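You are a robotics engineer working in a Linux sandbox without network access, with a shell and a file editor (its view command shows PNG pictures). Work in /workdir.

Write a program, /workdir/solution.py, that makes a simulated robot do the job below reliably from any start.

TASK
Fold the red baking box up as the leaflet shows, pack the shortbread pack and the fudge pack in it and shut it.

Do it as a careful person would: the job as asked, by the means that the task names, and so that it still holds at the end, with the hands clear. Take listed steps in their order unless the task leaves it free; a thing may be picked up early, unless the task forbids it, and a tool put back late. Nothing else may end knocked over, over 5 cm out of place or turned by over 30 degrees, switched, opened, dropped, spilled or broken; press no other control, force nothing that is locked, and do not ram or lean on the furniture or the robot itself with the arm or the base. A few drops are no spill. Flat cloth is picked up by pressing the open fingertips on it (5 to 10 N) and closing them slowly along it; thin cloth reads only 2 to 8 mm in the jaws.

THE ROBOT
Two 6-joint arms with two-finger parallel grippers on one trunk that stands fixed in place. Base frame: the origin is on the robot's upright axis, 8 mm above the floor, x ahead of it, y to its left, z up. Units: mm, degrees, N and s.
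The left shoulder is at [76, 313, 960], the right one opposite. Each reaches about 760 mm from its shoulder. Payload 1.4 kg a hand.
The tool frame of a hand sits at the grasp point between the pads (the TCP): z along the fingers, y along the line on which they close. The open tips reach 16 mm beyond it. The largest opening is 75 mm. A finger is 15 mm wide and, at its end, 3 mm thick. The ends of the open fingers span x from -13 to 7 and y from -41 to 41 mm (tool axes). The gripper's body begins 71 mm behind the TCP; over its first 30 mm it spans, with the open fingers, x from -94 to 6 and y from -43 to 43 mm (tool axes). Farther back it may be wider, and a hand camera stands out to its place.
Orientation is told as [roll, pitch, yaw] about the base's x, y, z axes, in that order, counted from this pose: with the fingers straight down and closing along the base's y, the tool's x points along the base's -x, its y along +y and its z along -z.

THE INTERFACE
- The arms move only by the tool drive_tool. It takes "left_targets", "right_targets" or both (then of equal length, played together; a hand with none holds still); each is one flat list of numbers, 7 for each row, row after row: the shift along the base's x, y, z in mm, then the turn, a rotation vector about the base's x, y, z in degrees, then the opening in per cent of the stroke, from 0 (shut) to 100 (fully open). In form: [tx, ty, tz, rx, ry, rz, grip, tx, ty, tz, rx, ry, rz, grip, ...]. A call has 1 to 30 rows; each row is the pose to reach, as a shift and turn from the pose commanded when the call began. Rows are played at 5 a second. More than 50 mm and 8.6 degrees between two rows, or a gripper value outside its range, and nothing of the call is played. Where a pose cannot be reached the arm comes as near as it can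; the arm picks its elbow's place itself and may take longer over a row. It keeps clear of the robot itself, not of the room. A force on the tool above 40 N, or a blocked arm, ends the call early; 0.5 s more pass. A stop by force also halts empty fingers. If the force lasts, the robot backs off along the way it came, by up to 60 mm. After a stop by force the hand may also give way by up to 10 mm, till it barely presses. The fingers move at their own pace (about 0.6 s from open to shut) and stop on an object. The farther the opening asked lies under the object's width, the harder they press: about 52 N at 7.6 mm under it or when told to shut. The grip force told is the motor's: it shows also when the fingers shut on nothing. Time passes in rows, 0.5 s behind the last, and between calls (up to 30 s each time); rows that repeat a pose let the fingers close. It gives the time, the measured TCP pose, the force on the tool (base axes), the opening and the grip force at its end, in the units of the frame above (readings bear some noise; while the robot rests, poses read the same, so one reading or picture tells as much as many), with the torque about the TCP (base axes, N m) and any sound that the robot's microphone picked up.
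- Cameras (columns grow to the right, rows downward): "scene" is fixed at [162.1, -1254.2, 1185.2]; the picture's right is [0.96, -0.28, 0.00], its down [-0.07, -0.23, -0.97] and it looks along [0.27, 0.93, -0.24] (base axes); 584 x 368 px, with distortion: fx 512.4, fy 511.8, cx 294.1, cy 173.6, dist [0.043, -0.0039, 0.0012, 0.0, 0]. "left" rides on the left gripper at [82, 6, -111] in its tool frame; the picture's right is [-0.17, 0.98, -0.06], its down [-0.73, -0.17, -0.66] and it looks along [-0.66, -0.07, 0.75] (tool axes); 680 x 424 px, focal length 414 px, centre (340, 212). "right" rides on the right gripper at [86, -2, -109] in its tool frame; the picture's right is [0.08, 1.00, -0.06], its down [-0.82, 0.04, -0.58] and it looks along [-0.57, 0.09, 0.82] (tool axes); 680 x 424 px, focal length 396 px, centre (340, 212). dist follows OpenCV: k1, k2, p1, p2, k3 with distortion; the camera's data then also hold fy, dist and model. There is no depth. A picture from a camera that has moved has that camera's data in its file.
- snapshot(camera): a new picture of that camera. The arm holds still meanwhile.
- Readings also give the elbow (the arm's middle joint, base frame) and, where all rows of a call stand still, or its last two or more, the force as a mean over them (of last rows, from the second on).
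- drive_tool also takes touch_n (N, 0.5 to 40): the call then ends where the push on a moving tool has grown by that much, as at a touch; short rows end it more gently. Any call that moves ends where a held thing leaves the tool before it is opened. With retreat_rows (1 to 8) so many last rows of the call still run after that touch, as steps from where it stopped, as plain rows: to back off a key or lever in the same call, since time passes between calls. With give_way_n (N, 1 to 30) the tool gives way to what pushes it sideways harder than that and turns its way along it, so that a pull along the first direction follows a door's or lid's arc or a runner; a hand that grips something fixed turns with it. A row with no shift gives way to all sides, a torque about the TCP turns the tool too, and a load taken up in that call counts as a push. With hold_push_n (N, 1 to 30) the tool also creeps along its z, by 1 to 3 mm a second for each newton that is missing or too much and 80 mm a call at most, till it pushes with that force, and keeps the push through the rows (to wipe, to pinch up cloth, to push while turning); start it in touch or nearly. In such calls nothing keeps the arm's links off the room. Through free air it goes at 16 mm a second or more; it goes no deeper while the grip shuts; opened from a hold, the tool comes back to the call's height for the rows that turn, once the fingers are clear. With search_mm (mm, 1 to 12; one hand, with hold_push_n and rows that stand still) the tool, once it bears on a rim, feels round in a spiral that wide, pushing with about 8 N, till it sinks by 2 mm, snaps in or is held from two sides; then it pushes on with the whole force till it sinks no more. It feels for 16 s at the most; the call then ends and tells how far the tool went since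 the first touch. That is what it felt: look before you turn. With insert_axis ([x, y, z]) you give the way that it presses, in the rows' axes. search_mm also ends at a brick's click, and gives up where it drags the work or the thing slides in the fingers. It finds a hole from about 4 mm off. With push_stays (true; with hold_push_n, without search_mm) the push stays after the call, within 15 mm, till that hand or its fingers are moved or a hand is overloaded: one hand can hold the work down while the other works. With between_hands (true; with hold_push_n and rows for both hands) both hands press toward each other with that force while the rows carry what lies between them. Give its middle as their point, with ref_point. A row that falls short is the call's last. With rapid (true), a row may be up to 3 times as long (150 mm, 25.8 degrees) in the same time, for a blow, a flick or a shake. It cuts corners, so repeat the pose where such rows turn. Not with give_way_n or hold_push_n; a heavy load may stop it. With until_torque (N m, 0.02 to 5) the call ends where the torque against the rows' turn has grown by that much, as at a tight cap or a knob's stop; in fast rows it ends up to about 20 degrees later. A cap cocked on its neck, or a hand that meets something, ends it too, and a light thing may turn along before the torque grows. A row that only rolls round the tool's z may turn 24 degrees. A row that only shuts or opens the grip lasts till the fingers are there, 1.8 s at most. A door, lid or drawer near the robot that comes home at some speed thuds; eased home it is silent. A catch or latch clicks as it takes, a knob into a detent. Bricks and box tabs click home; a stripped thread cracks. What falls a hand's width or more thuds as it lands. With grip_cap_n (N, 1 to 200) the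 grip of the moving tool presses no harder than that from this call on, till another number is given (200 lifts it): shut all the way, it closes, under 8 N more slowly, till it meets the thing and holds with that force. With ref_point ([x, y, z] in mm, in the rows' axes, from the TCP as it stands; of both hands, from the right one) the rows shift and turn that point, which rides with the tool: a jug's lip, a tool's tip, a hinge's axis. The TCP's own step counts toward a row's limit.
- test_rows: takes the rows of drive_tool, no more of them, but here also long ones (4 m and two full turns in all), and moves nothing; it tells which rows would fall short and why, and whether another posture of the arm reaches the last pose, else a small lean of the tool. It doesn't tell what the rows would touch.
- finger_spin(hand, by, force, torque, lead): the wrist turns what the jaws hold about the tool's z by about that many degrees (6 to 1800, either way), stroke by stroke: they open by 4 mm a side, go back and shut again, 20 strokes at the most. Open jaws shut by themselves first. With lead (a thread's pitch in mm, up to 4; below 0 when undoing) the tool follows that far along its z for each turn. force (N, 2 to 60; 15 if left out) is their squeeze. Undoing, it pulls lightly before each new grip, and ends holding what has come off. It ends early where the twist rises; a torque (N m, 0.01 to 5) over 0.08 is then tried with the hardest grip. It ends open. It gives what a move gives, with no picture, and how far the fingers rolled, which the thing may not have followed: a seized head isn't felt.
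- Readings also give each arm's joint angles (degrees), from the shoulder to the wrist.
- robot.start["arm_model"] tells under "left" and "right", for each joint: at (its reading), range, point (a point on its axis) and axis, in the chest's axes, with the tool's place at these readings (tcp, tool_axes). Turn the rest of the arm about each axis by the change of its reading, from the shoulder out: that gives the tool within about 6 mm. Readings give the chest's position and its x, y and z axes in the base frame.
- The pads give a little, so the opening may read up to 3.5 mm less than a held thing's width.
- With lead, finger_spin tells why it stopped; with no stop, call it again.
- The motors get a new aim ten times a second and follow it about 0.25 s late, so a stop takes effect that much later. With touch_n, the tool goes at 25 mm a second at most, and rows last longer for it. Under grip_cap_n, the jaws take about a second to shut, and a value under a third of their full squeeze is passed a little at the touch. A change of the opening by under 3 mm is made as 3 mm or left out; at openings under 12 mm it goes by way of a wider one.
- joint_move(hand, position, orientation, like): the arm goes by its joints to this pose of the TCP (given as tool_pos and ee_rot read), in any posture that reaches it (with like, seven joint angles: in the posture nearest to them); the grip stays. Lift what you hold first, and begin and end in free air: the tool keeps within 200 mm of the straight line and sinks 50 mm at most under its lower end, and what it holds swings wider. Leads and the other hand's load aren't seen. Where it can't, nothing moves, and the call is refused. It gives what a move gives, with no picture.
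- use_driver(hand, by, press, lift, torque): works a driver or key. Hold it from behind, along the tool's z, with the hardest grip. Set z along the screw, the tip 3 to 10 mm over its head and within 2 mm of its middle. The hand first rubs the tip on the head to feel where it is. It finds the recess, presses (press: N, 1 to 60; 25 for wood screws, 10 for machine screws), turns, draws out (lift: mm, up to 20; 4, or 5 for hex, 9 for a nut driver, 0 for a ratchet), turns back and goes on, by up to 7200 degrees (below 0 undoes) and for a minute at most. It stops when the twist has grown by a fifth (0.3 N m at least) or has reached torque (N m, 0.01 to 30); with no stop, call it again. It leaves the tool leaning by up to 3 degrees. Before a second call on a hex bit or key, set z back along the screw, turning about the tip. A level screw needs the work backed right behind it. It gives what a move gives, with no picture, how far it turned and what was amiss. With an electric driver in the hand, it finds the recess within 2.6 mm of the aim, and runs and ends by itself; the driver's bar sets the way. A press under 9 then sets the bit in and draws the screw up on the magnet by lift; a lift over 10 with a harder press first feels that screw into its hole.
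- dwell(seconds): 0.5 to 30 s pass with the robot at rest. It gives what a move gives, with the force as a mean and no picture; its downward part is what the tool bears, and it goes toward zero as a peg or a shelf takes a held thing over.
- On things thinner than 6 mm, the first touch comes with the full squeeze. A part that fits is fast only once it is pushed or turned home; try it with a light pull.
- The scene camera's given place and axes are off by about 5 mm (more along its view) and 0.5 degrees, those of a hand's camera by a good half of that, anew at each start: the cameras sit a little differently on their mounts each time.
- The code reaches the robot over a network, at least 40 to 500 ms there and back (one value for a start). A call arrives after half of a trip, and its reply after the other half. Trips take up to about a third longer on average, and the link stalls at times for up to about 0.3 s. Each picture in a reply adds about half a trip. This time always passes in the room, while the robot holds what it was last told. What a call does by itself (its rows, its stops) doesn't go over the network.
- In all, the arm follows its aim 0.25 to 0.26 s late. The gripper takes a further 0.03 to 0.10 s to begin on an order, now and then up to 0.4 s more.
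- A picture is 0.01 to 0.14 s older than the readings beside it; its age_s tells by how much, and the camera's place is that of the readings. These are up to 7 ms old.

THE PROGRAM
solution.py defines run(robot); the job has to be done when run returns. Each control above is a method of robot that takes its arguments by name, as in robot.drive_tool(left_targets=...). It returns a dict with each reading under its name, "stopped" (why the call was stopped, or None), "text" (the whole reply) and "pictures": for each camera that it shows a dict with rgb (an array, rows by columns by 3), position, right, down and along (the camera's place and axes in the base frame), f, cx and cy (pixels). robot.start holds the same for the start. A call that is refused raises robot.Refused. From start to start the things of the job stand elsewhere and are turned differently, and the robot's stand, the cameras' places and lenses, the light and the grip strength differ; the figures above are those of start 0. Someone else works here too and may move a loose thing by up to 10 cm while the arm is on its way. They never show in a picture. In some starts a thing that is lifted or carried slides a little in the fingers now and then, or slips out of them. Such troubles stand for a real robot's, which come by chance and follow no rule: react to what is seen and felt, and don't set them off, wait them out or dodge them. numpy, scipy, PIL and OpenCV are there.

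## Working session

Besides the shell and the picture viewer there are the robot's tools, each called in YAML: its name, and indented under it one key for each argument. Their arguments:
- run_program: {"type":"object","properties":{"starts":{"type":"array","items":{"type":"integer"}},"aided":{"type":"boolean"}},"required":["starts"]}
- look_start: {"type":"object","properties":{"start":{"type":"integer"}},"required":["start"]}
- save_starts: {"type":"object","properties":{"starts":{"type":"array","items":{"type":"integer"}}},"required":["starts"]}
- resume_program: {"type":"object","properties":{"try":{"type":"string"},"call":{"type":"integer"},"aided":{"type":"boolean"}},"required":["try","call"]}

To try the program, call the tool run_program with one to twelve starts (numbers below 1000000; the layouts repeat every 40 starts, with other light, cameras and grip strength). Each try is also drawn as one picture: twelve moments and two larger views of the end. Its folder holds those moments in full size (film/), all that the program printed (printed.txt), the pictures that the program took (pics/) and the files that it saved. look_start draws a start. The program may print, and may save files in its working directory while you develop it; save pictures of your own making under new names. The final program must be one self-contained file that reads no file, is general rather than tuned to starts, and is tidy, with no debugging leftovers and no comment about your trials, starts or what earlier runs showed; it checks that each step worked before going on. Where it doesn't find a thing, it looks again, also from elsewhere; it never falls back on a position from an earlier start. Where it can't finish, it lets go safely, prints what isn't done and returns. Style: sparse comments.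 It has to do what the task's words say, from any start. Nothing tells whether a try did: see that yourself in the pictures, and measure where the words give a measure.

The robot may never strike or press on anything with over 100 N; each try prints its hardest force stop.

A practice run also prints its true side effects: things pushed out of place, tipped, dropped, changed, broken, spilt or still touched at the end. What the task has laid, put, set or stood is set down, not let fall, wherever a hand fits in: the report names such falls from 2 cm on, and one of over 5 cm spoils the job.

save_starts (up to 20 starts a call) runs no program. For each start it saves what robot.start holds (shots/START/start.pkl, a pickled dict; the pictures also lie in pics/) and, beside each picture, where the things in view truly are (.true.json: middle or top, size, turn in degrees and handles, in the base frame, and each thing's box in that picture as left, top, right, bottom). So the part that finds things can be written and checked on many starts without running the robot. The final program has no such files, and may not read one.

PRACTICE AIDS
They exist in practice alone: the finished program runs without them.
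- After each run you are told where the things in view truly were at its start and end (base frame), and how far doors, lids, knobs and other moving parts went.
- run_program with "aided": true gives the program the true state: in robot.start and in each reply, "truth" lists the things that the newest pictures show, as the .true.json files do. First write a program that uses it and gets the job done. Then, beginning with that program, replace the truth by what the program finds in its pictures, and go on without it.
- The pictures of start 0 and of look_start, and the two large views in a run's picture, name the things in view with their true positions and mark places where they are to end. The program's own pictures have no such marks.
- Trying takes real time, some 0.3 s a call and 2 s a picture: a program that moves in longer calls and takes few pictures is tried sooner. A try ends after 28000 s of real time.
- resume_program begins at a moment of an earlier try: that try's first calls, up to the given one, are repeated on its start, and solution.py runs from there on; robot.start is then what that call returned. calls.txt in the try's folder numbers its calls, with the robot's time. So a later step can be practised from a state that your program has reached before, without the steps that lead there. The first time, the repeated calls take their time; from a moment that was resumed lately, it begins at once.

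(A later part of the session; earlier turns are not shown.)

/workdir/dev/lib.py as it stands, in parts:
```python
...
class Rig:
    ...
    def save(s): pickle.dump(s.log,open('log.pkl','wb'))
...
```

run_program:
  starts: [128,136,137,140,143,154,155,156,157,159,160,165]

```text
start 128: the program ran to its end; ended at 843 s after 478 calls; force stops 0; side effects: none; picture: runs/098_start128/film.png
truly, at the start (base frame, mm): red baking box middle [533.0, 206.0, 749.0], turned 156.0 degrees; shortbread pack middle [423.0, 441.0, 758.0], turned -175.0 degrees; red baking box inside top [532.0, 204.0, 751.0], turned 156.0 degrees; fudge pack middle [613.0, -307.0, 758.0], turned -61.0 degrees; red baking box right front ear middle [481.0, 358.0, 749.0], turned to -0.0 degrees (shut 90.0, open 0.0); red baking box lid flap middle [396.0, -97.0, 749.0], turned to 0.0 degrees (shut 90.0, open 0.0); red baking box right side middle [432.0, 251.0, 749.0], turned to 0.0 degrees (shut 90.0, open 0.0)
truly, at the end (base frame, mm): red baking box wall top middle [392.0, 115.0, 797.0], turned to 89.4 degrees (shut 90.0, open 0.0); red baking box front wall middle [392.0, 118.0, 774.0], turned to 89.4 degrees (shut 90.0, open 0.0); red baking box inner wall middle [391.0, 111.0, 774.0], turned to 89.8 degrees (shut 90.0, open 0.0); red baking box lid flap middle [391.0, 107.0, 777.0], turned to 86.8 degrees (shut 90.0, open 0.0); red baking box back wall middle [387.0, -66.0, 774.0], turned to 87.5 degrees (shut 90.0, open 0.0); red baking box lid middle [389.0, 20.0, 797.0], turned to 92.8 degrees (shut 90.0, open 0.0); red baking box right side middle [302.0, 29.0, 774.0], turned to 89.2 degrees (shut 90.0, open 0.0); red baking box right lid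 wing middle [308.0, 25.0, 778.0], turned to 92.9 degrees (shut 90.0, open 0.0)
truly, parts that move: red baking box right front ear turns from 90 (shut) to 0 (open) degrees: -0 at the start, -76.7 to 171.5 on the way, 89.6 at the end; red baking box lid flap turns from 90 (shut) to 0 (open) degrees: 0 at the start, 0 to 110.6 on the way, 86.8 at the end; red baking box right side turns from 90 (shut) to 0 (open) degrees: 0 at the start, 0 to 161 on the way, 89.2 at the end; red baking box right back ear turns from 90 (shut) to 0 (open) degrees: 0 at the start, -76.6 to 170.3 on the way, 89.4 at the end; red baking box back wall turns from 90 (shut) to 0 (open) degrees: -0 at the start, -0 to 90.5 on the way, 87.5 at the end; red baking box right lid wing turns from 90 (shut) to 0 (open) degrees: 0 at the start, 0 to 172 on the way, 92.9 at the end; red baking box lid turns from 90 (shut) to 0 (open) degrees: 0 at the start, -1.1 to 92.8 on the way, 92.8 at the end; red baking box left lid wing turns from 90 (shut) to 0 (open) degrees: 0 at the start, 0 to 172 on the way, 94.1 at the end

start 136: the program ran to its end; ended at 941 s after 514 calls; force stops 0; side effects: none; picture: runs/098_start136/film.png
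truly, at the start (base frame, mm): red baking box middle [483.0, -65.0, 733.0], turned 55.0 degrees; shortbread pack middle [631.0, -303.0, 742.0], turned -44.0 degrees; red baking box inside top [482.0, -64.0, 735.0], turned 55.0 degrees; fudge pack middle [445.0, 401.0, 742.0], turned 137.0 degrees; red baking box lid middle [299.0, 66.0, 733.0], turned to -0.0 degrees (shut 90.0, open 0.0); red baking box right lid wing middle [354.0, 150.0, 733.0], turned to 0.0 degrees (shut 90.0, open 0.0); red baking box lid flap middle [212.0, 128.0, 733.0], turned to 0.0 degrees (shut 90.0, open 0.0); red baking box back wall middle [389.0, 2.0, 733.0], turned to -0.0 degrees (shut 90.0, open 0.0); red baking box right back ear middle [453.0, 92.0, 733.0], turned to 0.0 degrees (shut 90.0, open 0.0); red baking box left lid wing middle [238.0, -14.0, 733.0], turned to 0.0 degrees (shut 90.0, open 0.0); red baking box left back ear middle [325.0, -88.0, 733.0], turned to 0.0 degrees (shut 90.0, open 0.0); red baking box right side middle [547.0, 25.0, 733.0], turned to 0.0 degrees (shut 90.0, open 0.0); red baking box left side middle [419.0, -155.0, 733.0], turned to 0.0 degrees (shut 90.0, open 0.0); red baking box left front ear middle [514.0, -223.0, 733.0], turned to -0.0 degrees (shut 90.0, open 0.0); red baking box front wall middle [577.0, -132.0, 733.0], turned to -0.0 degrees (shut 90.0, open 0.0); red baking box right front ear middle [643.0, -43.0, 733.0], turned to -0.0 degrees (shut 90.0, open 0.0)
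truly, at the end (base frame, mm): red baking box middle [391.0, -34.0, 733.0], turned 4.0 degrees; shortbread pack middle [392.0, -64.0, 745.0], turned 4.0 degrees; red baking box inside top [390.0, -32.0, 735.0], turned 4.0 degrees; fudge pack middle [387.0, 7.0, 745.0], turned -177.0 degrees; red baking box wall top middle [396.0, -122.0, 781.0], turned to 90.0 degrees (shut 90.0, open 0.0); red baking box front wall middle [396.0, -126.0, 757.0], turned to 89.4 degrees (shut 90.0, open 0.0); red baking box inner wall middle [396.0, -119.0, 758.0], turned to 89.1 degrees (shut 90.0, open 0.0); red baking box lid flap middle [396.0, -115.0, 758.0], turned to 88.2 degrees (shut 90.0, open 0.0); red baking box right front ear middle [454.0, -119.0, 758.0], turned to 89.6 degrees (shut 90.0, open 0.0); red baking box back wall middle [385.0, 58.0, 757.0], turned to 89.5 degrees (shut 90.0, open 0.0); red baking box left back ear middle [325.0, 50.0, 758.0], turned to 89.5 degrees (shut 90.0, open 0.0); red baking box right back ear middle [445.0, 58.0, 758.0], turned to 89.5 degrees (shut 90.0, open 0.0); red baking box left side middle [304.0, -40.0, 757.0], turned to 89.3 degrees (shut 90.0, open 0.0); red baking box lid middle [390.0, -29.0, 779.0], turned to 91.9 degrees (shut 90.0, open 0.0); red baking box left lid wing middle [310.0, -37.0, 760.0], turned to 93.5 degrees (shut 90.0, open 0.0)
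truly, parts that move: red baking box lid turns from 90 (shut) to 0 (open) degrees: -0 at the start, -1.4 to 91.9 on the way, 91.9 at the end; red baking box right lid wing turns from 90 (shut) to 0 (open) degrees: 0 at the start, 0 to 172 on the way, 92.5 at the end; red baking box lid flap turns from 90 (shut) to 0 (open) degrees: 0 at the start, 0 to 113.9 on the way, 88.2 at the end; red baking box back wall turns from 90 (shut) to 0 (open) degrees: -0 at the start, -0 to 90.5 on the way, 89.5 at the end; red baking box right back ear turns from 90 (shut) to 0 (open) degrees: 0 at the start, -44.9 to 170.5 on the way, 89.5 at the end; red baking box left lid wing turns from 90 (shut) to 0 (open) degrees: 0 at the start, 0 to 172 on the way, 93.5 at the end; red baking box left back ear turns from 90 (shut) to 0 (open) degrees: 0 at the start, -78.2 to 171 on the way, 89.5 at the end; red baking box right side turns from 90 (shut) to 0 (open) degrees: 0 at the start, 0 to 152.7 on the way, 89.3 at the end

start 137: the program ran to its end; ended at 907 s after 516 calls; force stops 0; side effects: none; picture: runs/098_start137/film.png
truly, at the start (base frame, mm): red baking box middle [387.0, -237.0, 735.0], turned -18.0 degrees; shortbread pack middle [433.0, -533.0, 743.0], turned 89.0 degrees; red baking box inside top [388.0, -236.0, 736.0], turned -18.0 degrees; fudge pack middle [337.0, 292.0, 743.0], turned -146.0 degrees; red baking box inner wall middle [336.0, -400.0, 735.0], turned to 0.0 degrees (shut 90.0, open 0.0); red baking box wall top middle [344.0, -374.0, 735.0], turned to -0.0 degrees (shut 90.0, open 0.0); red baking box front wall middle [352.0, -348.0, 735.0], turned to -0.0 degrees (shut 90.0, open 0.0); red baking box left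 front ear middle [246.0, -316.0, 735.0], turned to -0.0 degrees (shut 90.0, open 0.0); red baking box right front ear middle [457.0, -383.0, 735.0], turned to -0.0 degrees (shut 90.0, open 0.0); red baking box left side middle [282.0, -204.0, 735.0], turned to 0.0 degrees (shut 90.0, open 0.0); red baking box right side middle [493.0, -271.0, 735.0], turned to 0.0 degrees (shut 90.0, open 0.0); red baking box back wall middle [422.0, -127.0, 735.0], turned to -0.0 degrees (shut 90.0, open 0.0); red baking box left back ear middle [316.0, -94.0, 735.0], turned to 0.0 degrees (shut 90.0, open 0.0); red baking box right back ear middle [527.0, -161.0, 735.0], turned to 0.0 degrees (shut 90.0, open 0.0); red baking box lid flap middle [487.0, 79.0, 735.0], turned to 0.0 degrees (shut 90.0, open 0.0); red baking box left lid wing middle [360.0, 12.0, 735.0], turned to 0.0 degrees (shut 90.0, open 0.0)
truly, at the end (base frame, mm): red baking box middle [386.0, -24.0, 735.0], turned 0.0 degrees; shortbread pack middle [385.0, -53.0, 746.0], turned -179.0 degrees; fudge pack middle [384.0, 17.0, 746.0], turned 179.0 degrees; red baking box wall top middle [387.0, -113.0, 783.0], turned to 89.7 degrees (shut 90.0, open 0.0); red baking box front wall middle [387.0, -116.0, 759.0], turned to 89.4 degrees (shut 90.0, open 0.0); red baking box inner wall middle [387.0, -109.0, 759.0], turned to 89.4 degrees (shut 90.0, open 0.0); red baking box lid flap middle [387.0, -105.0, 763.0], turned to 87.4 degrees (shut 90.0, open 0.0); red baking box right front ear middle [444.0, -113.0, 759.0], turned to 89.6 degrees (shut 90.0, open 0.0); red baking box back wall middle [386.0, 68.0, 759.0], turned to 87.9 degrees (shut 90.0, open 0.0); christmas card middle [687.0, -568.0, 774.0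], turned 49.0 degrees; red baking box right back ear middle [446.0, 64.0, 759.0], turned to 89.5 degrees (shut 90.0, open 0.0); red baking box lid middle [386.0, -18.0, 782.0], turned to 92.3 degrees (shut 90.0, open 0.0); red baking box left side middle [299.0, -25.0, 759.0], turned to 89.2 degrees (shut 90.0, open 0.0)
truly, parts that move: red baking box inner wall turns from 90 (shut) to 0 (open) degrees: 0 at the start, 0 to 109.6 on the way, 89.4 at the end; red baking box wall top turns from 90 (shut) to 0 (open) degrees: -0 at the start, -0 to 97.5 on the way, 89.7 at the end; red baking box front wall turns from 90 (shut) to 0 (open) degrees: -0 at the start, -0.1 to 90.5 on the way, 89.4 at the end; red baking box left front ear turns from 90 (shut) to 0 (open) degrees: -0 at the start, -66.1 to 171.6 on the way, 89.6 at the end; red baking box right front ear turns from 90 (shut) to 0 (open) degrees: -0 at the start, -34 to 170.4 on the way, 89.6 at the end; red baking box left side turns from 90 (shut) to 0 (open) degrees: 0 at the start, 0 to 158.4 on the way, 89.2 at the end; red baking box right side turns from 90 (shut) to 0 (open) degrees: 0 at the start, 0 to 149 on the way, 89.2 at the end; red baking box back wall turns from 90 (shut) to 0 (open) degrees: -0 at the start, -0 to 90.5 on the way, 87.9 at the end

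start 140: the program ran to its end; ended at 896 s after 496 calls; force stops 0; side effects: none; picture: runs/098_start140/film.png
truly, at the start (base frame, mm): red baking box middle [465.0, 38.0, 750.0], turned 27.0 degrees; shortbread pack middle [473.0, -370.0, 758.0], turned -173.0 degrees; red baking box inside top [464.0, 40.0, 751.0], turned 27.0 degrees; fudge pack middle [595.0, 271.0, 758.0], turned 13.0 degrees; red baking box left front ear middle [419.0, -117.0, 750.0], turned to -0.0 degrees (shut 90.0, open 0.0); red baking box lid flap middle [314.0, 334.0, 750.0], turned to 0.0 degrees (shut 90.0, open 0.0); red baking box left side middle [366.0, -12.0, 750.0], turned to 0.0 degrees (shut 90.0, open 0.0); red baking box front wall middle [517.0, -65.0, 750.0], turned to -0.0 degrees (shut 90.0, open 0.0); red baking box wall top middle [530.0, -89.0, 750.0], turned to -0.0 degrees (shut 90.0, open 0.0); red baking box left back ear middle [314.0, 91.0, 750.0], turned to 0.0 degrees (shut 90.0, open 0.0); red baking box lid middle [362.0, 240.0, 750.0], turned to 0.0 degrees (shut 90.0, open 0.0); red baking box inner wall middle [542.0, -113.0, 750.0], turned to 0.0 degrees (shut 90.0, open 0.0); red baking box right lid wing middle [450.0, 288.0, 750.0], turned to 0.0 degrees (shut 90.0, open 0.0); red baking box left lid wing middle [271.0, 197.0, 750.0], turned to 0.0 degrees (shut 90.0, open 0.0); red baking box back wall middle [412.0, 141.0, 750.0], turned to -0.0 degrees (shut 90.0, open 0.0); red baking box right front ear middle [616.0, -16.0, 750.0], turned to -0.0 degrees (shut 90.0, open 0.0)
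truly, at the end (base frame, mm): red baking box middle [381.0, -33.0, 750.0], turned -2.0 degrees; shortbread pack middle [382.0, -63.0, 761.0], turned 178.0 degrees; red baking box inside top [381.0, -32.0, 751.0], turned -2.0 degrees; fudge pack middle [381.0, 6.0, 761.0], turned 178.0 degrees; red baking box wall top middle [378.0, -122.0, 798.0], turned to 90.2 degrees (shut 90.0, open 0.0); red baking box front wall middle [378.0, -125.0, 774.0], turned to 89.4 degrees (shut 90.0, open 0.0); red baking box inner wall middle [378.0, -118.0, 774.0], turned to 89.0 degrees (shut 90.0, open 0.0); red baking box lid flap middle [378.0, -114.0, 776.0], turned to 87.4 degrees (shut 90.0, open 0.0); red baking box right front ear middle [435.0, -124.0, 774.0], turned to 89.6 degrees (shut 90.0, open 0.0); red baking box back wall middle [383.0, 59.0, 774.0], turned to 88.2 degrees (shut 90.0, open 0.0); red baking box left back ear middle [324.0, 57.0, 774.0], turned to 89.4 degrees (shut 90.0, open 0.0); red baking box right back ear middle [443.0, 53.0, 773.0], turned to 89.7 degrees (shut 90.0, open 0.0); red baking box lid middle [381.0, -27.0, 797.0], turned to 92.4 degrees (shut 90.0, open 0.0); red baking box left side middle [294.0, -31.0, 774.0], turned to 89.2 degrees (shut 90.0, open 0.0); red baking box left lid wing middle [300.0, -28.0, 778.0], turned to 93.7 degrees (shut 90.0, open 0.0); red baking box right lid wing middle [461.0, -32.0, 778.0], turned to 94.0 degrees (shut 90.0, open 0.0)
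truly, parts that move: red baking box left front ear turns from 90 (shut) to 0 (open) degrees: -0 at the start, -77.5 to 172 on the way, 89.6 at the end; red baking box lid flap turns from 90 (shut) to 0 (open) degrees: 0 at the start, 0 to 113.9 on the way, 87.4 at the end; red baking box left side turns from 90 (shut) to 0 (open) degrees: 0 at the start, 0 to 161 on the way, 89.2 at the end; red baking box front wall turns from 90 (shut) to 0 (open) degrees: -0 at the start, -0.1 to 90.5 on the way, 89.4 at the end; red baking box wall top turns from 90 (shut) to 0 (open) degrees: -0 at the start, -0 to 97.4 on the way, 90.2 at the end; red baking box left back ear turns from 90 (shut) to 0 (open) degrees: 0 at the start, -77.4 to 167.3 on the way, 89.4 at the end; red baking box lid turns from 90 (shut) to 0 (open) degrees: 0 at the start, -1.6 to 92.4 on the way, 92.4 at the end; red baking box inner wall turns from 90 (shut) to 0 (open) degrees: 0 at the start, 0 to 108.7 on the way, 89 at the end

start 143: the program ran to its end; ended at 921 s after 494 calls; force stops 0; side effects: none; picture: runs/098_start143/film.png
truly, at the start (base frame, mm): red baking box middle [435.0, -276.0, 749.0], turned -24.0 degrees; shortbread pack middle [301.0, -526.0, 758.0], turned -132.0 degrees; red baking box inside top [436.0, -274.0, 751.0], turned -24.0 degrees; fudge pack middle [611.0, 232.0, 758.0], turned 28.0 degrees; red baking box left front ear middle [286.0, -337.0, 749.0], turned to -0.0 degrees (shut 90.0, open 0.0); red baking box left side middle [334.0, -230.0, 749.0], turned to 0.0 degrees (shut 90.0, open 0.0); red baking box front wall middle [388.0, -381.0, 749.0], turned to -0.0 degrees (shut 90.0, open 0.0); red baking box wall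 top middle [377.0, -406.0, 749.0], turned to -0.0 degrees (shut 90.0, open 0.0); red baking box inner wall middle [366.0, -431.0, 749.0], turned to 0.0 degrees (shut 90.0, open 0.0); red baking box left back ear middle [382.0, -125.0, 749.0], turned to 0.0 degrees (shut 90.0, open 0.0); red baking box back wall middle [483.0, -170.0, 749.0], turned to -0.0 degrees (shut 90.0, open 0.0); red baking box right front ear middle [488.0, -428.0, 749.0], turned to -0.0 degrees (shut 90.0, open 0.0); red baking box right side middle [536.0, -321.0, 749.0], turned to 0.0 degrees (shut 90.0, open 0.0); red baking box left lid wing middle [437.0, -25.0, 749.0], turned to 0.0 degrees (shut 90.0, open 0.0); red baking box right back ear middle [583.0, -216.0, 749.0], turned to 0.0 degrees (shut 90.0, open 0.0); red baking box lid middle [528.0, -69.0, 749.0], turned to 0.0 degrees (shut 90.0, open 0.0)
truly, at the end (base frame, mm): red baking box middle [385.0, -22.0, 749.0], turned -2.0 degrees; shortbread pack middle [384.0, -51.0, 761.0], turned -1.0 degrees; red baking box inside top [385.0, -20.0, 751.0], turned -2.0 degrees; fudge pack middle [384.0, 19.0, 761.0], turned -3.0 degrees; red baking box wall top middle [382.0, -111.0, 797.0], turned to 89.6 degrees (shut 90.0, open 0.0); red baking box front wall middle [382.0, -114.0, 773.0], turned to 89.4 degrees (shut 90.0, open 0.0); red baking box inner wall middle [382.0, -107.0, 774.0], turned to 89.5 degrees (shut 90.0, open 0.0); red baking box lid flap middle [383.0, -102.0, 777.0], turned to 86.9 degrees (shut 90.0, open 0.0); red baking box right front ear middle [440.0, -112.0, 774.0], turned to 89.6 degrees (shut 90.0, open 0.0); red baking box back wall middle [388.0, 71.0, 773.0], turned to 87.4 degrees (shut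 90.0, open 0.0); christmas card middle [694.0, -594.0, 808.0], turned -91.0 degrees; red baking box right back ear middle [447.0, 65.0, 774.0], turned to 89.4 degrees (shut 90.0, open 0.0); red baking box lid middle [385.0, -15.0, 797.0], turned to 92.7 degrees (shut 90.0, open 0.0); red baking box left side middle [298.0, -20.0, 773.0], turned to 89.2 degrees (shut 90.0, open 0.0); red baking box left lid wing middle [304.0, -16.0, 778.0], turned to 93.5 degrees (shut 90.0, open 0.0); red baking box right lid wing middle [465.0, -21.0, 778.0], turned to 94.7 degrees (shut 90.0, open 0.0)
truly, parts that move: red baking box left front ear turns from 90 (shut) to 0 (open) degrees: -0 at the start, -32.3 to 170.5 on the way, 89.6 at the end; red baking box left side turns from 90 (shut) to 0 (open) degrees: 0 at the start, 0 to 149 on the way, 89.2 at the end; red baking box front wall turns from 90 (shut) to 0 (open) degrees: -0 at the start, -0.1 to 90.5 on the way, 89.4 at the end; red baking box wall top turns from 90 (shut) to 0 (open) degrees: -0 at the start, -0 to 97.4 on the way, 89.6 at the end; red baking box inner wall turns from 90 (shut) to 0 (open) degrees: 0 at the start, 0 to 109 on the way, 89.5 at the end; red baking box left back ear turns from 90 (shut) to 0 (open) degrees: 0 at the start, -32.3 to 171 on the way, 89.4 at the end; red baking box back wall turns from 90 (shut) to 0 (open) degrees: -0 at the start, -0 to 90.5 on the way, 87.4 at the end; red baking box right front ear turns from 90 (shut) to 0 (open) degrees: -0 at the start, -47.7 to 168.6 on the way, 89.6 at the end

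start 154: the program ran to its end; ended at 1147 s after 510 calls; force stops 0; side effects: none; picture: runs/098_start154/film.png
truly, at the start (base frame, mm): red baking box middle [507.0, -44.0, 736.0], turned 12.0 degrees; shortbread pack middle [558.0, 357.0, 745.0], turned 112.0 degrees; red baking box inside top [507.0, -42.0, 738.0], turned 12.0 degrees; fudge pack middle [683.0, -332.0, 745.0], turned -37.0 degrees; red baking box lid flap middle [437.0, 281.0, 736.0], turned to 0.0 degrees (shut 90.0, open 0.0); red baking box left lid wing middle [360.0, 159.0, 736.0], turned to 0.0 degrees (shut 90.0, open 0.0); red baking box lid middle [460.0, 177.0, 736.0], turned to 0.0 degrees (shut 90.0, open 0.0); red baking box left front ear middle [424.0, -182.0, 736.0], turned to -0.0 degrees (shut 90.0, open 0.0); red baking box right lid wing middle [557.0, 201.0, 736.0], turned to 0.0 degrees (shut 90.0, open 0.0); red baking box inner wall middle [543.0, -210.0, 736.0], turned to 0.0 degrees (shut 90.0, open 0.0)
truly, at the end (base frame, mm): red baking box middle [396.0, -30.0, 736.0], turned 0.0 degrees; shortbread pack middle [396.0, 11.0, 748.0], turned 180.0 degrees; fudge pack middle [391.0, -62.0, 748.0], turned 0.0 degrees; red baking box wall top middle [396.0, -118.0, 784.0], turned to 90.4 degrees (shut 90.0, open 0.0); red baking box front wall middle [396.0, -122.0, 760.0], turned to 89.4 degrees (shut 90.0, open 0.0); red baking box inner wall middle [396.0, -114.0, 761.0], turned to 88.8 degrees (shut 90.0, open 0.0); red baking box lid flap middle [396.0, -110.0, 764.0], turned to 87.1 degrees (shut 90.0, open 0.0); red baking box right front ear middle [454.0, -118.0, 761.0], turned to 89.6 degrees (shut 90.0, open 0.0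); red baking box back wall middle [397.0, 63.0, 760.0], turned to 87.7 degrees (shut 90.0, open 0.0); red baking box right back ear middle [456.0, 57.0, 760.0], turned to 92.3 degrees (shut 90.0, open 0.0); red baking box lid middle [396.0, -23.0, 784.0], turned to 92.6 degrees (shut 90.0, open 0.0); red baking box left side middle [310.0, -30.0, 760.0], turned to 89.2 degrees (shut 90.0, open 0.0); red baking box left lid wing middle [317.0, -26.0, 765.0], turned to 97.3 degrees (shut 90.0, open 0.0)
truly, parts that move: red baking box lid flap turns from 90 (shut) to 0 (open) degrees: 0 at the start, 0 to 116.4 on the way, 87.1 at the end; red baking box left lid wing turns from 90 (shut) to 0 (open) degrees: 0 at the start, 0 to 172 on the way, 97.3 at the end; red baking box lid turns from 90 (shut) to 0 (open) degrees: 0 at the start, -1.1 to 92.6 on the way, 92.6 at the end; red baking box left front ear turns from 90 (shut) to 0 (open) degrees: -0 at the start, -26.5 to 172 on the way, 89.6 at the end; red baking box right lid wing turns from 90 (shut) to 0 (open) degrees: 0 at the start, 0 to 172 on the way, 95.7 at the end; red baking box inner wall turns from 90 (shut) to 0 (open) degrees: 0 at the start, 0 to 109.7 on the way, 88.8 at the end; red baking box left side turns from 90 (shut) to 0 (open) degrees: 0 at the start, 0 to 147 on the way, 89.2 at the end; red baking box wall top turns from 90 (shut) to 0 (open) degrees: -0 at the start, -0 to 97.4 on the way, 90.4 at the end

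start 155: the program ran to its end; ended at 923 s after 516 calls; force stops 0; side effects: none; picture: runs/098_start155/film.png
truly, at the start (base frame, mm): red baking box middle [325.0, -255.0, 732.0], turned -13.0 degrees; shortbread pack middle [572.0, 162.0, 740.0], turned 87.0 degrees; red baking box inside top [326.0, -254.0, 733.0], turned -13.0 degrees; fudge pack middle [230.0, -519.0, 740.0], turned -127.0 degrees; red baking box left front ear middle [190.0, -344.0, 732.0], turned to -0.0 degrees (shut 90.0, open 0.0); red baking box front wall middle [298.0, -368.0, 732.0], turned to -0.0 degrees (shut 90.0, open 0.0); red baking box left side middle [217.0, -229.0, 732.0], turned to 0.0 degrees (shut 90.0, open 0.0); red baking box wall top middle [292.0, -394.0, 732.0], turned to -0.0 degrees (shut 90.0, open 0.0); red baking box inner wall middle [286.0, -421.0, 732.0], turned to 0.0 degrees (shut 90.0, open 0.0); red baking box right front ear middle [405.0, -395.0, 732.0], turned to -0.0 degrees (shut 90.0, open 0.0); red baking box left back ear middle [244.0, -117.0, 732.0], turned to 0.0 degrees (shut 90.0, open 0.0); red baking box right side middle [433.0, -281.0, 732.0], turned to 0.0 degrees (shut 90.0, open 0.0); red baking box back wall middle [352.0, -143.0, 732.0], turned to -0.0 degrees (shut 90.0, open 0.0); red baking box right back ear middle [459.0, -169.0, 732.0], turned to 0.0 degrees (shut 90.0, open 0.0); red baking box lid flap middle [402.0, 68.0, 732.0], turned to 0.0 degrees (shut 90.0, open 0.0); red baking box left lid wing middle [280.0, -9.0, 732.0], turned to 0.0 degrees (shut 90.0, open 0.0)
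truly, at the end (base frame, mm): red baking box middle [382.0, -29.0, 732.0], turned -1.0 degrees; shortbread pack middle [382.0, 11.0, 743.0], turned -2.0 degrees; red baking box inside top [382.0, -27.0, 733.0], turned -1.0 degrees; fudge pack middle [376.0, -59.0, 743.0], turned 0.0 degrees; red baking box wall top middle [380.0, -117.0, 780.0], turned to 90.0 degrees (shut 90.0, open 0.0); red baking box front wall middle [380.0, -121.0, 756.0], turned to 89.4 degrees (shut 90.0, open 0.0); red baking box inner wall middle [380.0, -113.0, 756.0], turned to 89.2 degrees (shut 90.0, open 0.0); red baking box lid flap middle [380.0, -109.0, 759.0], turned to 87.6 degrees (shut 90.0, open 0.0); red baking box right front ear middle [437.0, -118.0, 756.0], turned to 89.6 degrees (shut 90.0, open 0.0); red baking box back wall middle [384.0, 64.0, 756.0], turned to 88.2 degrees (shut 90.0, open 0.0); red baking box right back ear middle [444.0, 57.0, 756.0], turned to 93.0 degrees (shut 90.0, open 0.0); red baking box lid middle [382.0, -22.0, 779.0], turned to 92.2 degrees (shut 90.0, open 0.0); red baking box left side middle [295.0, -27.0, 756.0], turned to 89.2 degrees (shut 90.0, open 0.0); red baking box left lid wing middle [301.0, -23.0, 760.0], turned to 92.4 degrees (shut 90.0, open 0.0); christmas card middle [670.0, -673.0, 771.0], turned -152.0 degrees
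truly, parts that move: red baking box left front ear turns from 90 (shut) to 0 (open) degrees: -0 at the start, -77.4 to 169.8 on the way, 89.6 at the end; red baking box front wall turns from 90 (shut) to 0 (open) degrees: -0 at the start, -0.1 to 90.5 on the way, 89.4 at the end; red baking box left side turns from 90 (shut) to 0 (open) degrees: 0 at the start, 0 to 161 on the way, 89.2 at the end; red baking box wall top turns from 90 (shut) to 0 (open) degrees: -0 at the start, -0 to 97.7 on the way, 90 at the end; red baking box inner wall turns from 90 (shut) to 0 (open) degrees: 0 at the start, 0 to 107.8 on the way, 89.2 at the end; red baking box right front ear turns from 90 (shut) to 0 (open) degrees: -0 at the start, -40.7 to 172 on the way, 89.6 at the end; red baking box left back ear turns from 90 (shut) to 0 (open) degrees: 0 at the start, -77.4 to 171.6 on the way, 89.4 at the end; red baking box right side turns from 90 (shut) to 0 (open) degrees: 0 at the start, 0 to 151 on the way, 90.1 at the end

start 156: the program ran to its end; ended at 897 s after 511 calls; force stops 0; side effects: none; picture: runs/098_start156/film.png
truly, at the start (base frame, mm): red baking box middle [374.0, -107.0, 738.0], turned 18.0 degrees; shortbread pack middle [538.0, -323.0, 747.0], turned 76.0 degrees; red baking box inside top [373.0, -105.0, 740.0], turned 18.0 degrees; fudge pack middle [430.0, 373.0, 747.0], turned -48.0 degrees; red baking box lid flap middle [273.0, 209.0, 738.0], turned to 0.0 degrees (shut 90.0, open 0.0); red baking box left front ear middle [304.0, -253.0, 738.0], turned to -0.0 degrees (shut 90.0, open 0.0); red baking box inner wall middle [425.0, -269.0, 738.0], turned to 0.0 degrees (shut 90.0, open 0.0); red baking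 box wall top middle [417.0, -243.0, 738.0], turned to -0.0 degrees (shut 90.0, open 0.0); red baking box front wall middle [409.0, -217.0, 738.0], turned to -0.0 degrees (shut 90.0, open 0.0); red baking box right lid wing middle [400.0, 142.0, 738.0], turned to 0.0 degrees (shut 90.0, open 0.0); red baking box lid middle [305.0, 109.0, 738.0], turned to 0.0 degrees (shut 90.0, open 0.0); red baking box left side middle [268.0, -141.0, 738.0], turned to 0.0 degrees (shut 90.0, open 0.0); red baking box left lid wing middle [208.0, 81.0, 738.0], turned to 0.0 degrees (shut 90.0, open 0.0)
truly, at the end (base frame, mm): red baking box middle [433.0, -34.0, 738.0], turned 4.0 degrees; shortbread pack middle [433.0, -65.0, 750.0], turned 4.0 degrees; fudge pack middle [424.0, 5.0, 750.0], turned 4.0 degrees; red baking box wall top middle [438.0, -122.0, 786.0], turned to 89.6 degrees (shut 90.0, open 0.0); red baking box front wall middle [439.0, -126.0, 762.0], turned to 89.4 degrees (shut 90.0, open 0.0); red baking box inner wall middle [438.0, -119.0, 763.0], turned to 89.5 degrees (shut 90.0, open 0.0); red baking box lid flap middle [438.0, -114.0, 766.0], turned to 86.7 degrees (shut 90.0, open 0.0); red baking box right front ear middle [496.0, -119.0, 763.0], turned to 89.6 degrees (shut 90.0, open 0.0); christmas card middle [719.0, -500.0, 797.0], turned -53.0 degrees; red baking box back wall middle [427.0, 58.0, 762.0], turned to 87.4 degrees (shut 90.0, open 0.0); red baking box left side middle [346.0, -40.0, 762.0], turned to 89.2 degrees (shut 90.0, open 0.0); red baking box left lid wing middle [351.0, -35.0, 767.0], turned to 91.3 degrees (shut 90.0, open 0.0); red baking box lid middle [432.0, -27.0, 786.0], turned to 92.9 degrees (shut 90.0, open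 0.0); red baking box right back ear middle [487.0, 58.0, 763.0], turned to 89.4 degrees (shut 90.0, open 0.0); christmas card middle [723.0, -626.0, 804.0], turned -62.0 degrees
truly, parts that move: red baking box lid flap turns from 90 (shut) to 0 (open) degrees: 0 at the start, 0 to 111.7 on the way, 86.7 at the end; red baking box left front ear turns from 90 (shut) to 0 (open) degrees: -0 at the start, -28 to 170.8 on the way, 89.6 at the end; red baking box inner wall turns from 90 (shut) to 0 (open) degrees: 0 at the start, 0 to 109.8 on the way, 89.5 at the end; red baking box wall top turns from 90 (shut) to 0 (open) degrees: -0 at the start, -0 to 97.1 on the way, 89.6 at the end; red baking box front wall turns from 90 (shut) to 0 (open) degrees: -0 at the start, -0.1 to 90.5 on the way, 89.4 at the end; red baking box right lid wing turns from 90 (shut) to 0 (open) degrees: 0 at the start, 0 to 172 on the way, 92.2 at the end; red baking box lid turns from 90 (shut) to 0 (open) degrees: 0 at the start, -1.9 to 92.9 on the way, 92.9 at the end; red baking box left side turns from 90 (shut) to 0 (open) degrees: 0 at the start, 0 to 147.5 on the way, 89.2 at the end

start 157: the program ran to its end; ended at 1009 s after 528 calls; force stops 0; side effects: none; picture: runs/098_start157/film.png
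truly, at the start (base frame, mm): red baking box middle [498.0, -284.0, 740.0], turned -179.0 degrees; shortbread pack middle [693.0, 124.0, 749.0], turned 48.0 degrees; red baking box inside top [498.0, -285.0, 742.0], turned -179.0 degrees; fudge pack middle [419.0, -684.0, 749.0], turned 137.0 degrees; red baking box right side middle [387.0, -285.0, 740.0], turned to 0.0 degrees (shut 90.0, open 0.0); red baking box right back ear middle [389.0, -400.0, 740.0], turned to 0.0 degrees (shut 90.0, open 0.0); red baking box right front ear middle [386.0, -168.0, 740.0], turned to -0.0 degrees (shut 90.0, open 0.0); red baking box right lid wing middle [401.0, -514.0, 740.0], turned to 0.0 degrees (shut 90.0, open 0.0); red baking box back wall middle [500.0, -399.0, 740.0], turned to -0.0 degrees (shut 90.0, open 0.0); red baking box front wall middle [496.0, -168.0, 740.0], turned to -0.0 degrees (shut 90.0, open 0.0); red baking box lid middle [501.0, -510.0, 740.0], turned to 0.0 degrees (shut 90.0, open 0.0); red baking box wall top middle [496.0, -140.0, 740.0], turned to -0.0 degrees (shut 90.0, open 0.0); red baking box inner wall middle [496.0, -114.0, 740.0], turned to 0.0 degrees (shut 90.0, open 0.0); red baking box left side middle [609.0, -282.0, 740.0], turned to 0.0 degrees (shut 90.0, open 0.0); red baking box left back ear middle [610.0, -397.0, 740.0], turned to 0.0 degrees (shut 90.0, open 0.0); red baking box lid flap middle [503.0, -616.0, 740.0], turned to 0.0 degrees (shut 90.0, open 0.0)
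truly, at the end (base frame, mm): red baking box wall top middle [401.0, 125.0, 788.0], turned to 89.6 degrees (shut 90.0, open 0.0); red baking box front wall middle [400.0, 128.0, 764.0], turned to 89.4 degrees (shut 90.0, open 0.0); red baking box inner wall middle [401.0, 121.0, 765.0], turned to 89.6 degrees (shut 90.0, open 0.0); red baking box lid flap middle [401.0, 117.0, 768.0], turned to 87.1 degrees (shut 90.0, open 0.0); red baking box back wall middle [406.0, -56.0, 764.0], turned to 87.6 degrees (shut 90.0, open 0.0); red baking box lid middle [403.0, 29.0, 788.0], turned to 92.6 degrees (shut 90.0, open 0.0); red baking box right side middle [316.0, 34.0, 764.0], turned to 89.3 degrees (shut 90.0, open 0.0); red baking box right lid wing middle [322.0, 30.0, 769.0], turned to 94.0 degrees (shut 90.0, open 0.0)
truly, parts that move: red baking box right side turns from 90 (shut) to 0 (open) degrees: 0 at the start, 0 to 160.7 on the way, 89.3 at the end; red baking box right back ear turns from 90 (shut) to 0 (open) degrees: 0 at the start, -75.2 to 172 on the way, 91.1 at the end; red baking box right front ear turns from 90 (shut) to 0 (open) degrees: -0 at the start, -75.2 to 170.9 on the way, 89.6 at the end; red baking box right lid wing turns from 90 (shut) to 0 (open) degrees: 0 at the start, 0 to 172 on the way, 94 at the end; red baking box back wall turns from 90 (shut) to 0 (open) degrees: -0 at the start, -0 to 90.6 on the way, 87.6 at the end; red baking box front wall turns from 90 (shut) to 0 (open) degrees: -0 at the start, -0.1 to 90.5 on the way, 89.4 at the end; red baking box lid turns from 90 (shut) to 0 (open) degrees: 0 at the start, -1.3 to 92.6 on the way, 92.6 at the end; red baking box wall top turns from 90 (shut) to 0 (open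) degrees: -0 at the start, -0.1 to 97.4 on the way, 89.6 at the end

start 159: the program ran to its end; ended at 876 s after 484 calls; force stops 0; side effects: none; picture: runs/098_start159/film.png
truly, at the start (base frame, mm): red baking box middle [365.0, -101.0, 749.0], turned 17.0 degrees; shortbread pack middle [518.0, -302.0, 757.0], turned 32.0 degrees; red baking box inside top [365.0, -99.0, 750.0], turned 17.0 degrees; fudge pack middle [431.0, 444.0, 757.0], turned -142.0 degrees; red baking box left side middle [259.0, -132.0, 749.0], turned to 0.0 degrees (shut 90.0, open 0.0); red baking box left back ear middle [226.0, -22.0, 749.0], turned to 0.0 degrees (shut 90.0, open 0.0); red baking box back wall middle [332.0, 10.0, 749.0], turned to -0.0 degrees (shut 90.0, open 0.0); red baking box left front ear middle [293.0, -245.0, 749.0], turned to -0.0 degrees (shut 90.0, open 0.0); red baking box front wall middle [398.0, -212.0, 749.0], turned to -0.0 degrees (shut 90.0, open 0.0); red baking box wall top middle [406.0, -238.0, 749.0], turned to -0.0 degrees (shut 90.0, open 0.0); red baking box lid flap middle [271.0, 218.0, 749.0], turned to 0.0 degrees (shut 90.0, open 0.0); red baking box right side middle [471.0, -69.0, 749.0], turned to 0.0 degrees (shut 90.0, open 0.0); red baking box inner wall middle [414.0, -264.0, 749.0], turned to 0.0 degrees (shut 90.0, open 0.0); red baking box right back ear middle [438.0, 41.0, 749.0], turned to 0.0 degrees (shut 90.0, open 0.0); red baking box right front ear middle [505.0, -182.0, 749.0], turned to -0.0 degrees (shut 90.0, open 0.0); red baking box left lid wing middle [203.0, 90.0, 749.0], turned to 0.0 degrees (shut 90.0, open 0.0)
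truly, at the end (base frame, mm): red baking box middle [387.0, -18.0, 749.0], turned 0.0 degrees; shortbread pack middle [384.0, -48.0, 760.0], turned 0.0 degrees; fudge pack middle [388.0, 23.0, 760.0], turned 180.0 degrees; red baking box wall top middle [387.0, -106.0, 797.0], turned to 90.3 degrees (shut 90.0, open 0.0); red baking box front wall middle [387.0, -109.0, 773.0], turned to 89.4 degrees (shut 90.0, open 0.0); red baking box inner wall middle [387.0, -102.0, 773.0], turned to 88.8 degrees (shut 90.0, open 0.0); red baking box lid flap middle [387.0, -98.0, 776.0], turned to 87.5 degrees (shut 90.0, open 0.0); red baking box right front ear middle [445.0, -106.0, 773.0], turned to 89.6 degrees (shut 90.0, open 0.0); red baking box back wall middle [387.0, 75.0, 773.0], turned to 88.1 degrees (shut 90.0, open 0.0); red baking box right back ear middle [447.0, 70.0, 773.0], turned to 90.8 degrees (shut 90.0, open 0.0); red baking box lid middle [387.0, -11.0, 796.0], turned to 92.2 degrees (shut 90.0, open 0.0); red baking box left side middle [300.0, -18.0, 773.0], turned to 89.2 degrees (shut 90.0, open 0.0); red baking box left lid wing middle [306.0, -14.0, 777.0], turned to 93.5 degrees (shut 90.0, open 0.0)
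truly, parts that move: red baking box left side turns from 90 (shut) to 0 (open) degrees: 0 at the start, 0 to 150.3 on the way, 89.2 at the end; red baking box left back ear turns from 90 (shut) to 0 (open) degrees: 0 at the start, -36.9 to 172 on the way, 89.4 at the end; red baking box back wall turns from 90 (shut) to 0 (open) degrees: -0 at the start, -0 to 90.5 on the way, 88.1 at the end; red baking box left front ear turns from 90 (shut) to 0 (open) degrees: -0 at the start, -37 to 172 on the way, 89.6 at the end; red baking box front wall turns from 90 (shut) to 0 (open) degrees: -0 at the start, -0.1 to 90.5 on the way, 89.4 at the end; red baking box wall top turns from 90 (shut) to 0 (open) degrees: -0 at the start, -0 to 97.4 on the way, 90.3 at the end; red baking box lid flap turns from 90 (shut) to 0 (open) degrees: 0 at the start, 0 to 110.7 on the way, 87.5 at the end; red baking box right side turns from 90 (shut) to 0 (open) degrees: 0 at the start, 0 to 152.1 on the way, 89.2 at the end

start 160: the program ran to its end; ended at 969 s after 582 calls; force stops 0; side effects: none; picture: runs/098_start160/film.png
truly, at the start (base frame, mm): red baking box middle [497.0, -27.0, 734.0], turned 0.0 degrees; shortbread pack middle [393.0, 477.0, 742.0], turned 127.0 degrees; red baking box inside top [497.0, -25.0, 735.0], turned 0.0 degrees; fudge pack middle [668.0, -286.0, 742.0], turned 125.0 degrees; red baking box lid flap middle [498.0, 306.0, 734.0], turned to 0.0 degrees (shut 90.0, open 0.0); red baking box left lid wing middle [397.0, 203.0, 734.0], turned to 0.0 degrees (shut 90.0, open 0.0); red baking box inner wall middle [496.0, -197.0, 734.0], turned to 0.0 degrees (shut 90.0, open 0.0); red baking box left front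 ear middle [386.0, -144.0, 734.0], turned to -0.0 degrees (shut 90.0, open 0.0); red baking box wall top middle [496.0, -170.0, 734.0], turned to -0.0 degrees (shut 90.0, open 0.0); red baking box lid middle [497.0, 200.0, 734.0], turned to 0.0 degrees (shut 90.0, open 0.0)
truly, at the end (base frame, mm): red baking box middle [398.0, -24.0, 734.0], turned 0.0 degrees; shortbread pack middle [404.0, 14.0, 745.0], turned 179.0 degrees; red baking box inside top [398.0, -23.0, 735.0], turned 0.0 degrees; fudge pack middle [391.0, -56.0, 745.0], turned 180.0 degrees; red baking box wall top middle [397.0, -113.0, 782.0], turned to 89.7 degrees (shut 90.0, open 0.0); red baking box front wall middle [397.0, -116.0, 758.0], turned to 89.4 degrees (shut 90.0, open 0.0); red baking box inner wall middle [397.0, -109.0, 758.0], turned to 89.5 degrees (shut 90.0, open 0.0); red baking box lid flap middle [397.0, -105.0, 762.0], turned to 87.1 degrees (shut 90.0, open 0.0); red baking box right front ear middle [455.0, -113.0, 758.0], turned to 89.6 degrees (shut 90.0, open 0.0); red baking box back wall middle [398.0, 68.0, 758.0], turned to 87.5 degrees (shut 90.0, open 0.0); red baking box right back ear middle [458.0, 63.0, 758.0], turned to 91.2 degrees (shut 90.0, open 0.0); red baking box lid middle [398.0, -17.0, 782.0], turned to 92.5 degrees (shut 90.0, open 0.0); red baking box left side middle [311.0, -24.0, 758.0], turned to 89.2 degrees (shut 90.0, open 0.0)
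truly, parts that move: red baking box lid flap turns from 90 (shut) to 0 (open) degrees: 0 at the start, 0 to 114.6 on the way, 87.1 at the end; red baking box left lid wing turns from 90 (shut) to 0 (open) degrees: 0 at the start, 0 to 172 on the way, 92.7 at the end; red baking box inner wall turns from 90 (shut) to 0 (open) degrees: 0 at the start, 0 to 107.8 on the way, 89.5 at the end; red baking box left front ear turns from 90 (shut) to 0 (open) degrees: -0 at the start, -78.9 to 172 on the way, 89.6 at the end; red baking box wall top turns from 90 (shut) to 0 (open) degrees: -0 at the start, -0 to 97.4 on the way, 89.7 at the end; red baking box lid turns from 90 (shut) to 0 (open) degrees: 0 at the start, -2.1 to 92.5 on the way, 92.5 at the end; red baking box front wall turns from 90 (shut) to 0 (open) degrees: -0 at the start, -0.1 to 90.5 on the way, 89.4 at the end; red baking box left back ear turns from 90 (shut) to 0 (open) degrees: 0 at the start, -78.9 to 172 on the way, 90.9 at the end

start 165: the program ran to its end; ended at 860 s after 453 calls; force stops 0; side effects: none; picture: runs/098_start165/film.png
truly, at the start (base frame, mm): red baking box middle [448.0, 25.0, 738.0], turned -173.0 degrees; shortbread pack middle [440.0, -538.0, 746.0], turned -59.0 degrees; fudge pack middle [615.0, 259.0, 746.0], turned -1.0 degrees; red baking box lid flap middle [489.0, -305.0, 738.0], turned to 0.0 degrees (shut 90.0, open 0.0); red baking box inner wall middle [427.0, 193.0, 738.0], turned to 0.0 degrees (shut 90.0, open 0.0); red baking box right lid wing middle [377.0, -216.0, 738.0], turned to 0.0 degrees (shut 90.0, open 0.0); red baking box wall top middle [430.0, 167.0, 738.0], turned to -0.0 degrees (shut 90.0, open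 0.0); red baking box front wall middle [434.0, 140.0, 738.0], turned to -0.0 degrees (shut 90.0, open 0.0); red baking box right front ear middle [324.0, 128.0, 738.0], turned to -0.0 degrees (shut 90.0, open 0.0); red baking box lid middle [476.0, -200.0, 738.0], turned to 0.0 degrees (shut 90.0, open 0.0); red baking box left front ear middle [543.0, 155.0, 738.0], turned to -0.0 degrees (shut 90.0, open 0.0)
truly, at the end (base frame, mm): red baking box wall top middle [379.0, 119.0, 786.0], turned to 89.5 degrees (shut 90.0, open 0.0); red baking box front wall middle [379.0, 122.0, 762.0], turned to 89.4 degrees (shut 90.0, open 0.0); red baking box inner wall middle [380.0, 115.0, 762.0], turned to 89.6 degrees (shut 90.0, open 0.0); red baking box lid flap middle [380.0, 111.0, 764.0], turned to 88.9 degrees (shut 90.0, open 0.0); red baking box back wall middle [387.0, -61.0, 762.0], turned to 89.5 degrees (shut 90.0, open 0.0); red baking box lid middle [384.0, 25.0, 785.0], turned to 91.2 degrees (shut 90.0, open 0.0); red baking box right lid wing middle [303.0, 24.0, 766.0], turned to 93.8 degrees (shut 90.0, open 0.0); red baking box right side middle [297.0, 27.0, 762.0], turned to 89.2 degrees (shut 90.0, open 0.0); red baking box left lid wing middle [464.0, 32.0, 766.0], turned to 94.5 degrees (shut 90.0, open 0.0); red baking box left side middle [470.0, 34.0, 762.0], turned to 89.2 degrees (shut 90.0, open 0.0)
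truly, parts that move: red baking box lid flap turns from 90 (shut) to 0 (open) degrees: 0 at the start, 0 to 114.7 on the way, 88.9 at the end; red baking box inner wall turns from 90 (shut) to 0 (open) degrees: 0 at the start, 0 to 110.2 on the way, 89.6 at the end; red baking box right lid wing turns from 90 (shut) to 0 (open) degrees: 0 at the start, 0 to 172 on the way, 93.8 at the end; red baking box wall top turns from 90 (shut) to 0 (open) degrees: -0 at the start, -0 to 97.4 on the way, 89.5 at the end; red baking box front wall turns from 90 (shut) to 0 (open) degrees: -0 at the start, -0.1 to 90.5 on the way, 89.4 at the end; red baking box right front ear turns from 90 (shut) to 0 (open) degrees: -0 at the start, -30.4 to 172 on the way, 89.6 at the end; red baking box lid turns from 90 (shut) to 0 (open) degrees: 0 at the start, -1.9 to 91.2 on the way, 91.2 at the end; red baking box left front ear turns from 90 (shut) to 0 (open) degrees: -0 at the start, -42.6 to 170.3 on the way, 89.6 at the end
```

```bash
cd /workdir && cmp solution.py dev/bak/solution_098.py && echo same && wc -l solution.py && grep -c joint_move runs/098_start*/calls.txt; ls runs | tail -15; for s in 128 157 165; do ls runs/098_start$s/pics/*.png | tail -8; ls runs/098_start$s; done
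```

```text
same
1920 solution.py
runs/098_start128/calls.txt:0
runs/098_start136/calls.txt:0
runs/098_start137/calls.txt:0
runs/098_start140/calls.txt:0
runs/098_start143/calls.txt:2
runs/098_start154/calls.txt:0
runs/098_start155/calls.txt:0
runs/098_start156/calls.txt:0
runs/098_start157/calls.txt:2
runs/098_start159/calls.txt:0
runs/098_start160/calls.txt:0
runs/098_start165/calls.txt:0
097_start108
097_start117
097_start126
098_start128
098_start136
098_start137
098_start140
098_start143
098_start154
098_start155
098_start156
098_start157
098_start159
098_start160
098_start165
runs/098_start128/pics/456_right.png
runs/098_start128/pics/463_right.png
runs/098_start128/pics/473_right.png
runs/098_start128/pics/477_left.png
runs/098_start128/pics/490_right.png
runs/098_start128/pics/501_right.png
runs/098_start128/pics/510_left.png
runs/098_start128/pics/526_left.png
calls.txt
film
film.png
pics
printed.txt
solution.py
runs/098_start157/pics/508_right.png
runs/098_start157/pics/515_right.png
runs/098_start157/pics/525_right.png
runs/098_start157/pics/528_left.png
runs/098_start157/pics/542_right.png
runs/098_start157/pics/552_right.png
runs/098_start157/pics/562_left.png
runs/098_start157/pics/577_left.png
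calls.txt
film
film.png
pics
printed.txt
solution.py
runs/098_start165/pics/431_right.png
runs/098_start165/pics/438_right.png
runs/098_start165/pics/446_right.png
runs/098_start165/pics/449_left.png
runs/098_start165/pics/463_right.png
runs/098_start165/pics/474_right.png
runs/098_start165/pics/483_left.png
runs/098_start165/pics/501_left.png
calls.txt
film
film.png
pics
printed.txt
solution.py
```

```bash
cd /workdir && for d in runs/098_start*/; do echo "== $d"; tail -5 $d/printed.txt; done
```

```text
== runs/098_start128/
== runs/098_start136/
== runs/098_start137/
== runs/098_start140/
== runs/098_start143/
== runs/098_start154/
== runs/098_start155/
== runs/098_start156/
== runs/098_start157/
== runs/098_start159/
== runs/098_start160/
== runs/098_start165/
```

```bash
cd /workdir && python3 - <<'E'
import glob
from PIL import Image, ImageDraw
ds=sorted(glob.glob('runs/098_start*'))
W,H=453,283
for part in (0,1):
    sub=ds[part*6:part*6+6]
    im=Image.new('RGB',(W*4,H*3))
    for i,d in enumerate(sub):
        p=sorted(glob.glob(d+'/pics/*.png'))
        for j,k in enumerate((-5,-1)):
            t=Image.open(p[k]).convert('RGB').resize((W,H))
            ImageDraw.Draw(t).text((5,5),d[-3:]+' '+p[k].split('/')[-1],fill=(255,255,0))
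            im.paste(t,(((i%2)*2+j)*W,(i//2)*H))
    im.save(f'dev/packed_098_{part}.png')
E
for s in 143 157; do echo == $s; grep -n -B6 -A3 joint_move runs/098_start$s/calls.txt | cut -c1-220; done; cat dev/near.py
```

```text
== 143
397-397 733.1 s drive_tool
398-398 734.4 s drive_tool
399-399 735.9 s drive_tool
400-400 737.8 s drive_tool
401-401 740.2 s drive_tool
402-402 741.1 s drive_tool
403:403 742.0 s joint_move
404-404 743.3 s drive_tool
405-405 743.5 s snapshot
406-406 745.2 s drive_tool
--
417-417 763.0 s drive_tool
418-418 764.0 s drive_tool
419-419 765.8 s drive_tool
420-420 767.5 s drive_tool
421-421 767.6 s snapshot
422-422 771.5 s drive_tool
423:423 772.5 s joint_move
424-424 775.5 s drive_tool
425-425 775.7 s snapshot
426-426 777.7 s drive_tool
== 157
59-59 124.7 s drive_tool
60-60 125.8 s drive_tool
61-61 127.3 s drive_tool
62-62 129.3 s drive_tool
63-63 132.6 s drive_tool
64-64 133.2 s drive_tool
65:65 134.2 s joint_move
66-66 136.2 s drive_tool
67:67 137.2 s joint_move
68-68 141.2 s drive_tool
69-69 142.7 s drive_tool
70-70 143.0 s snapshot
import glob,cv2,numpy as np
def near(d,call,before,after):
    C=[l.split() for l in open(d+'/calls.txt')]; S=[int(c[0]) for c in C if c[-1]=='snapshot']
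    P=sorted([p for p in glob.glob(d+'/pics/*.png') if '/000_' not in p],key=lambda p:int(p.split('/')[-1].split('_')[0])); assert len(P)==len(S),(len(P),len(S))
    i=int(np.searchsorted(S,call)); return [(f'{d[-3:]} call {S[k]}',P[k]) for k in range(i-before,i+after)]
if __name__=='__main__':
    L=near('runs/094_start106',446,1,3)+near('runs/095_start126',472,1,3)+near('runs/094_start108',102,1,1)+near('runs/094_start105',234,1,1)+[('117','runs/095_start117/pics/021_right.png'),('117 start','runs/095_start117/pics/000_right.png'),('117','runs/095_start117/pics/012_right.png'),('117','runs/095_start117/pics/017_right.png')]
    T=[]
    for n,p in L:
        im=cv2.resize(cv2.imread(p),(320,200)); cv2.putText(im,n,(4,16),0,.55,(255,255,0),2); T.append(im)
    cv2.imwrite('dev/halts.png',np.vstack([np.hstack(T[i:i+4]) for i in range(0,len(T),4)]))
```

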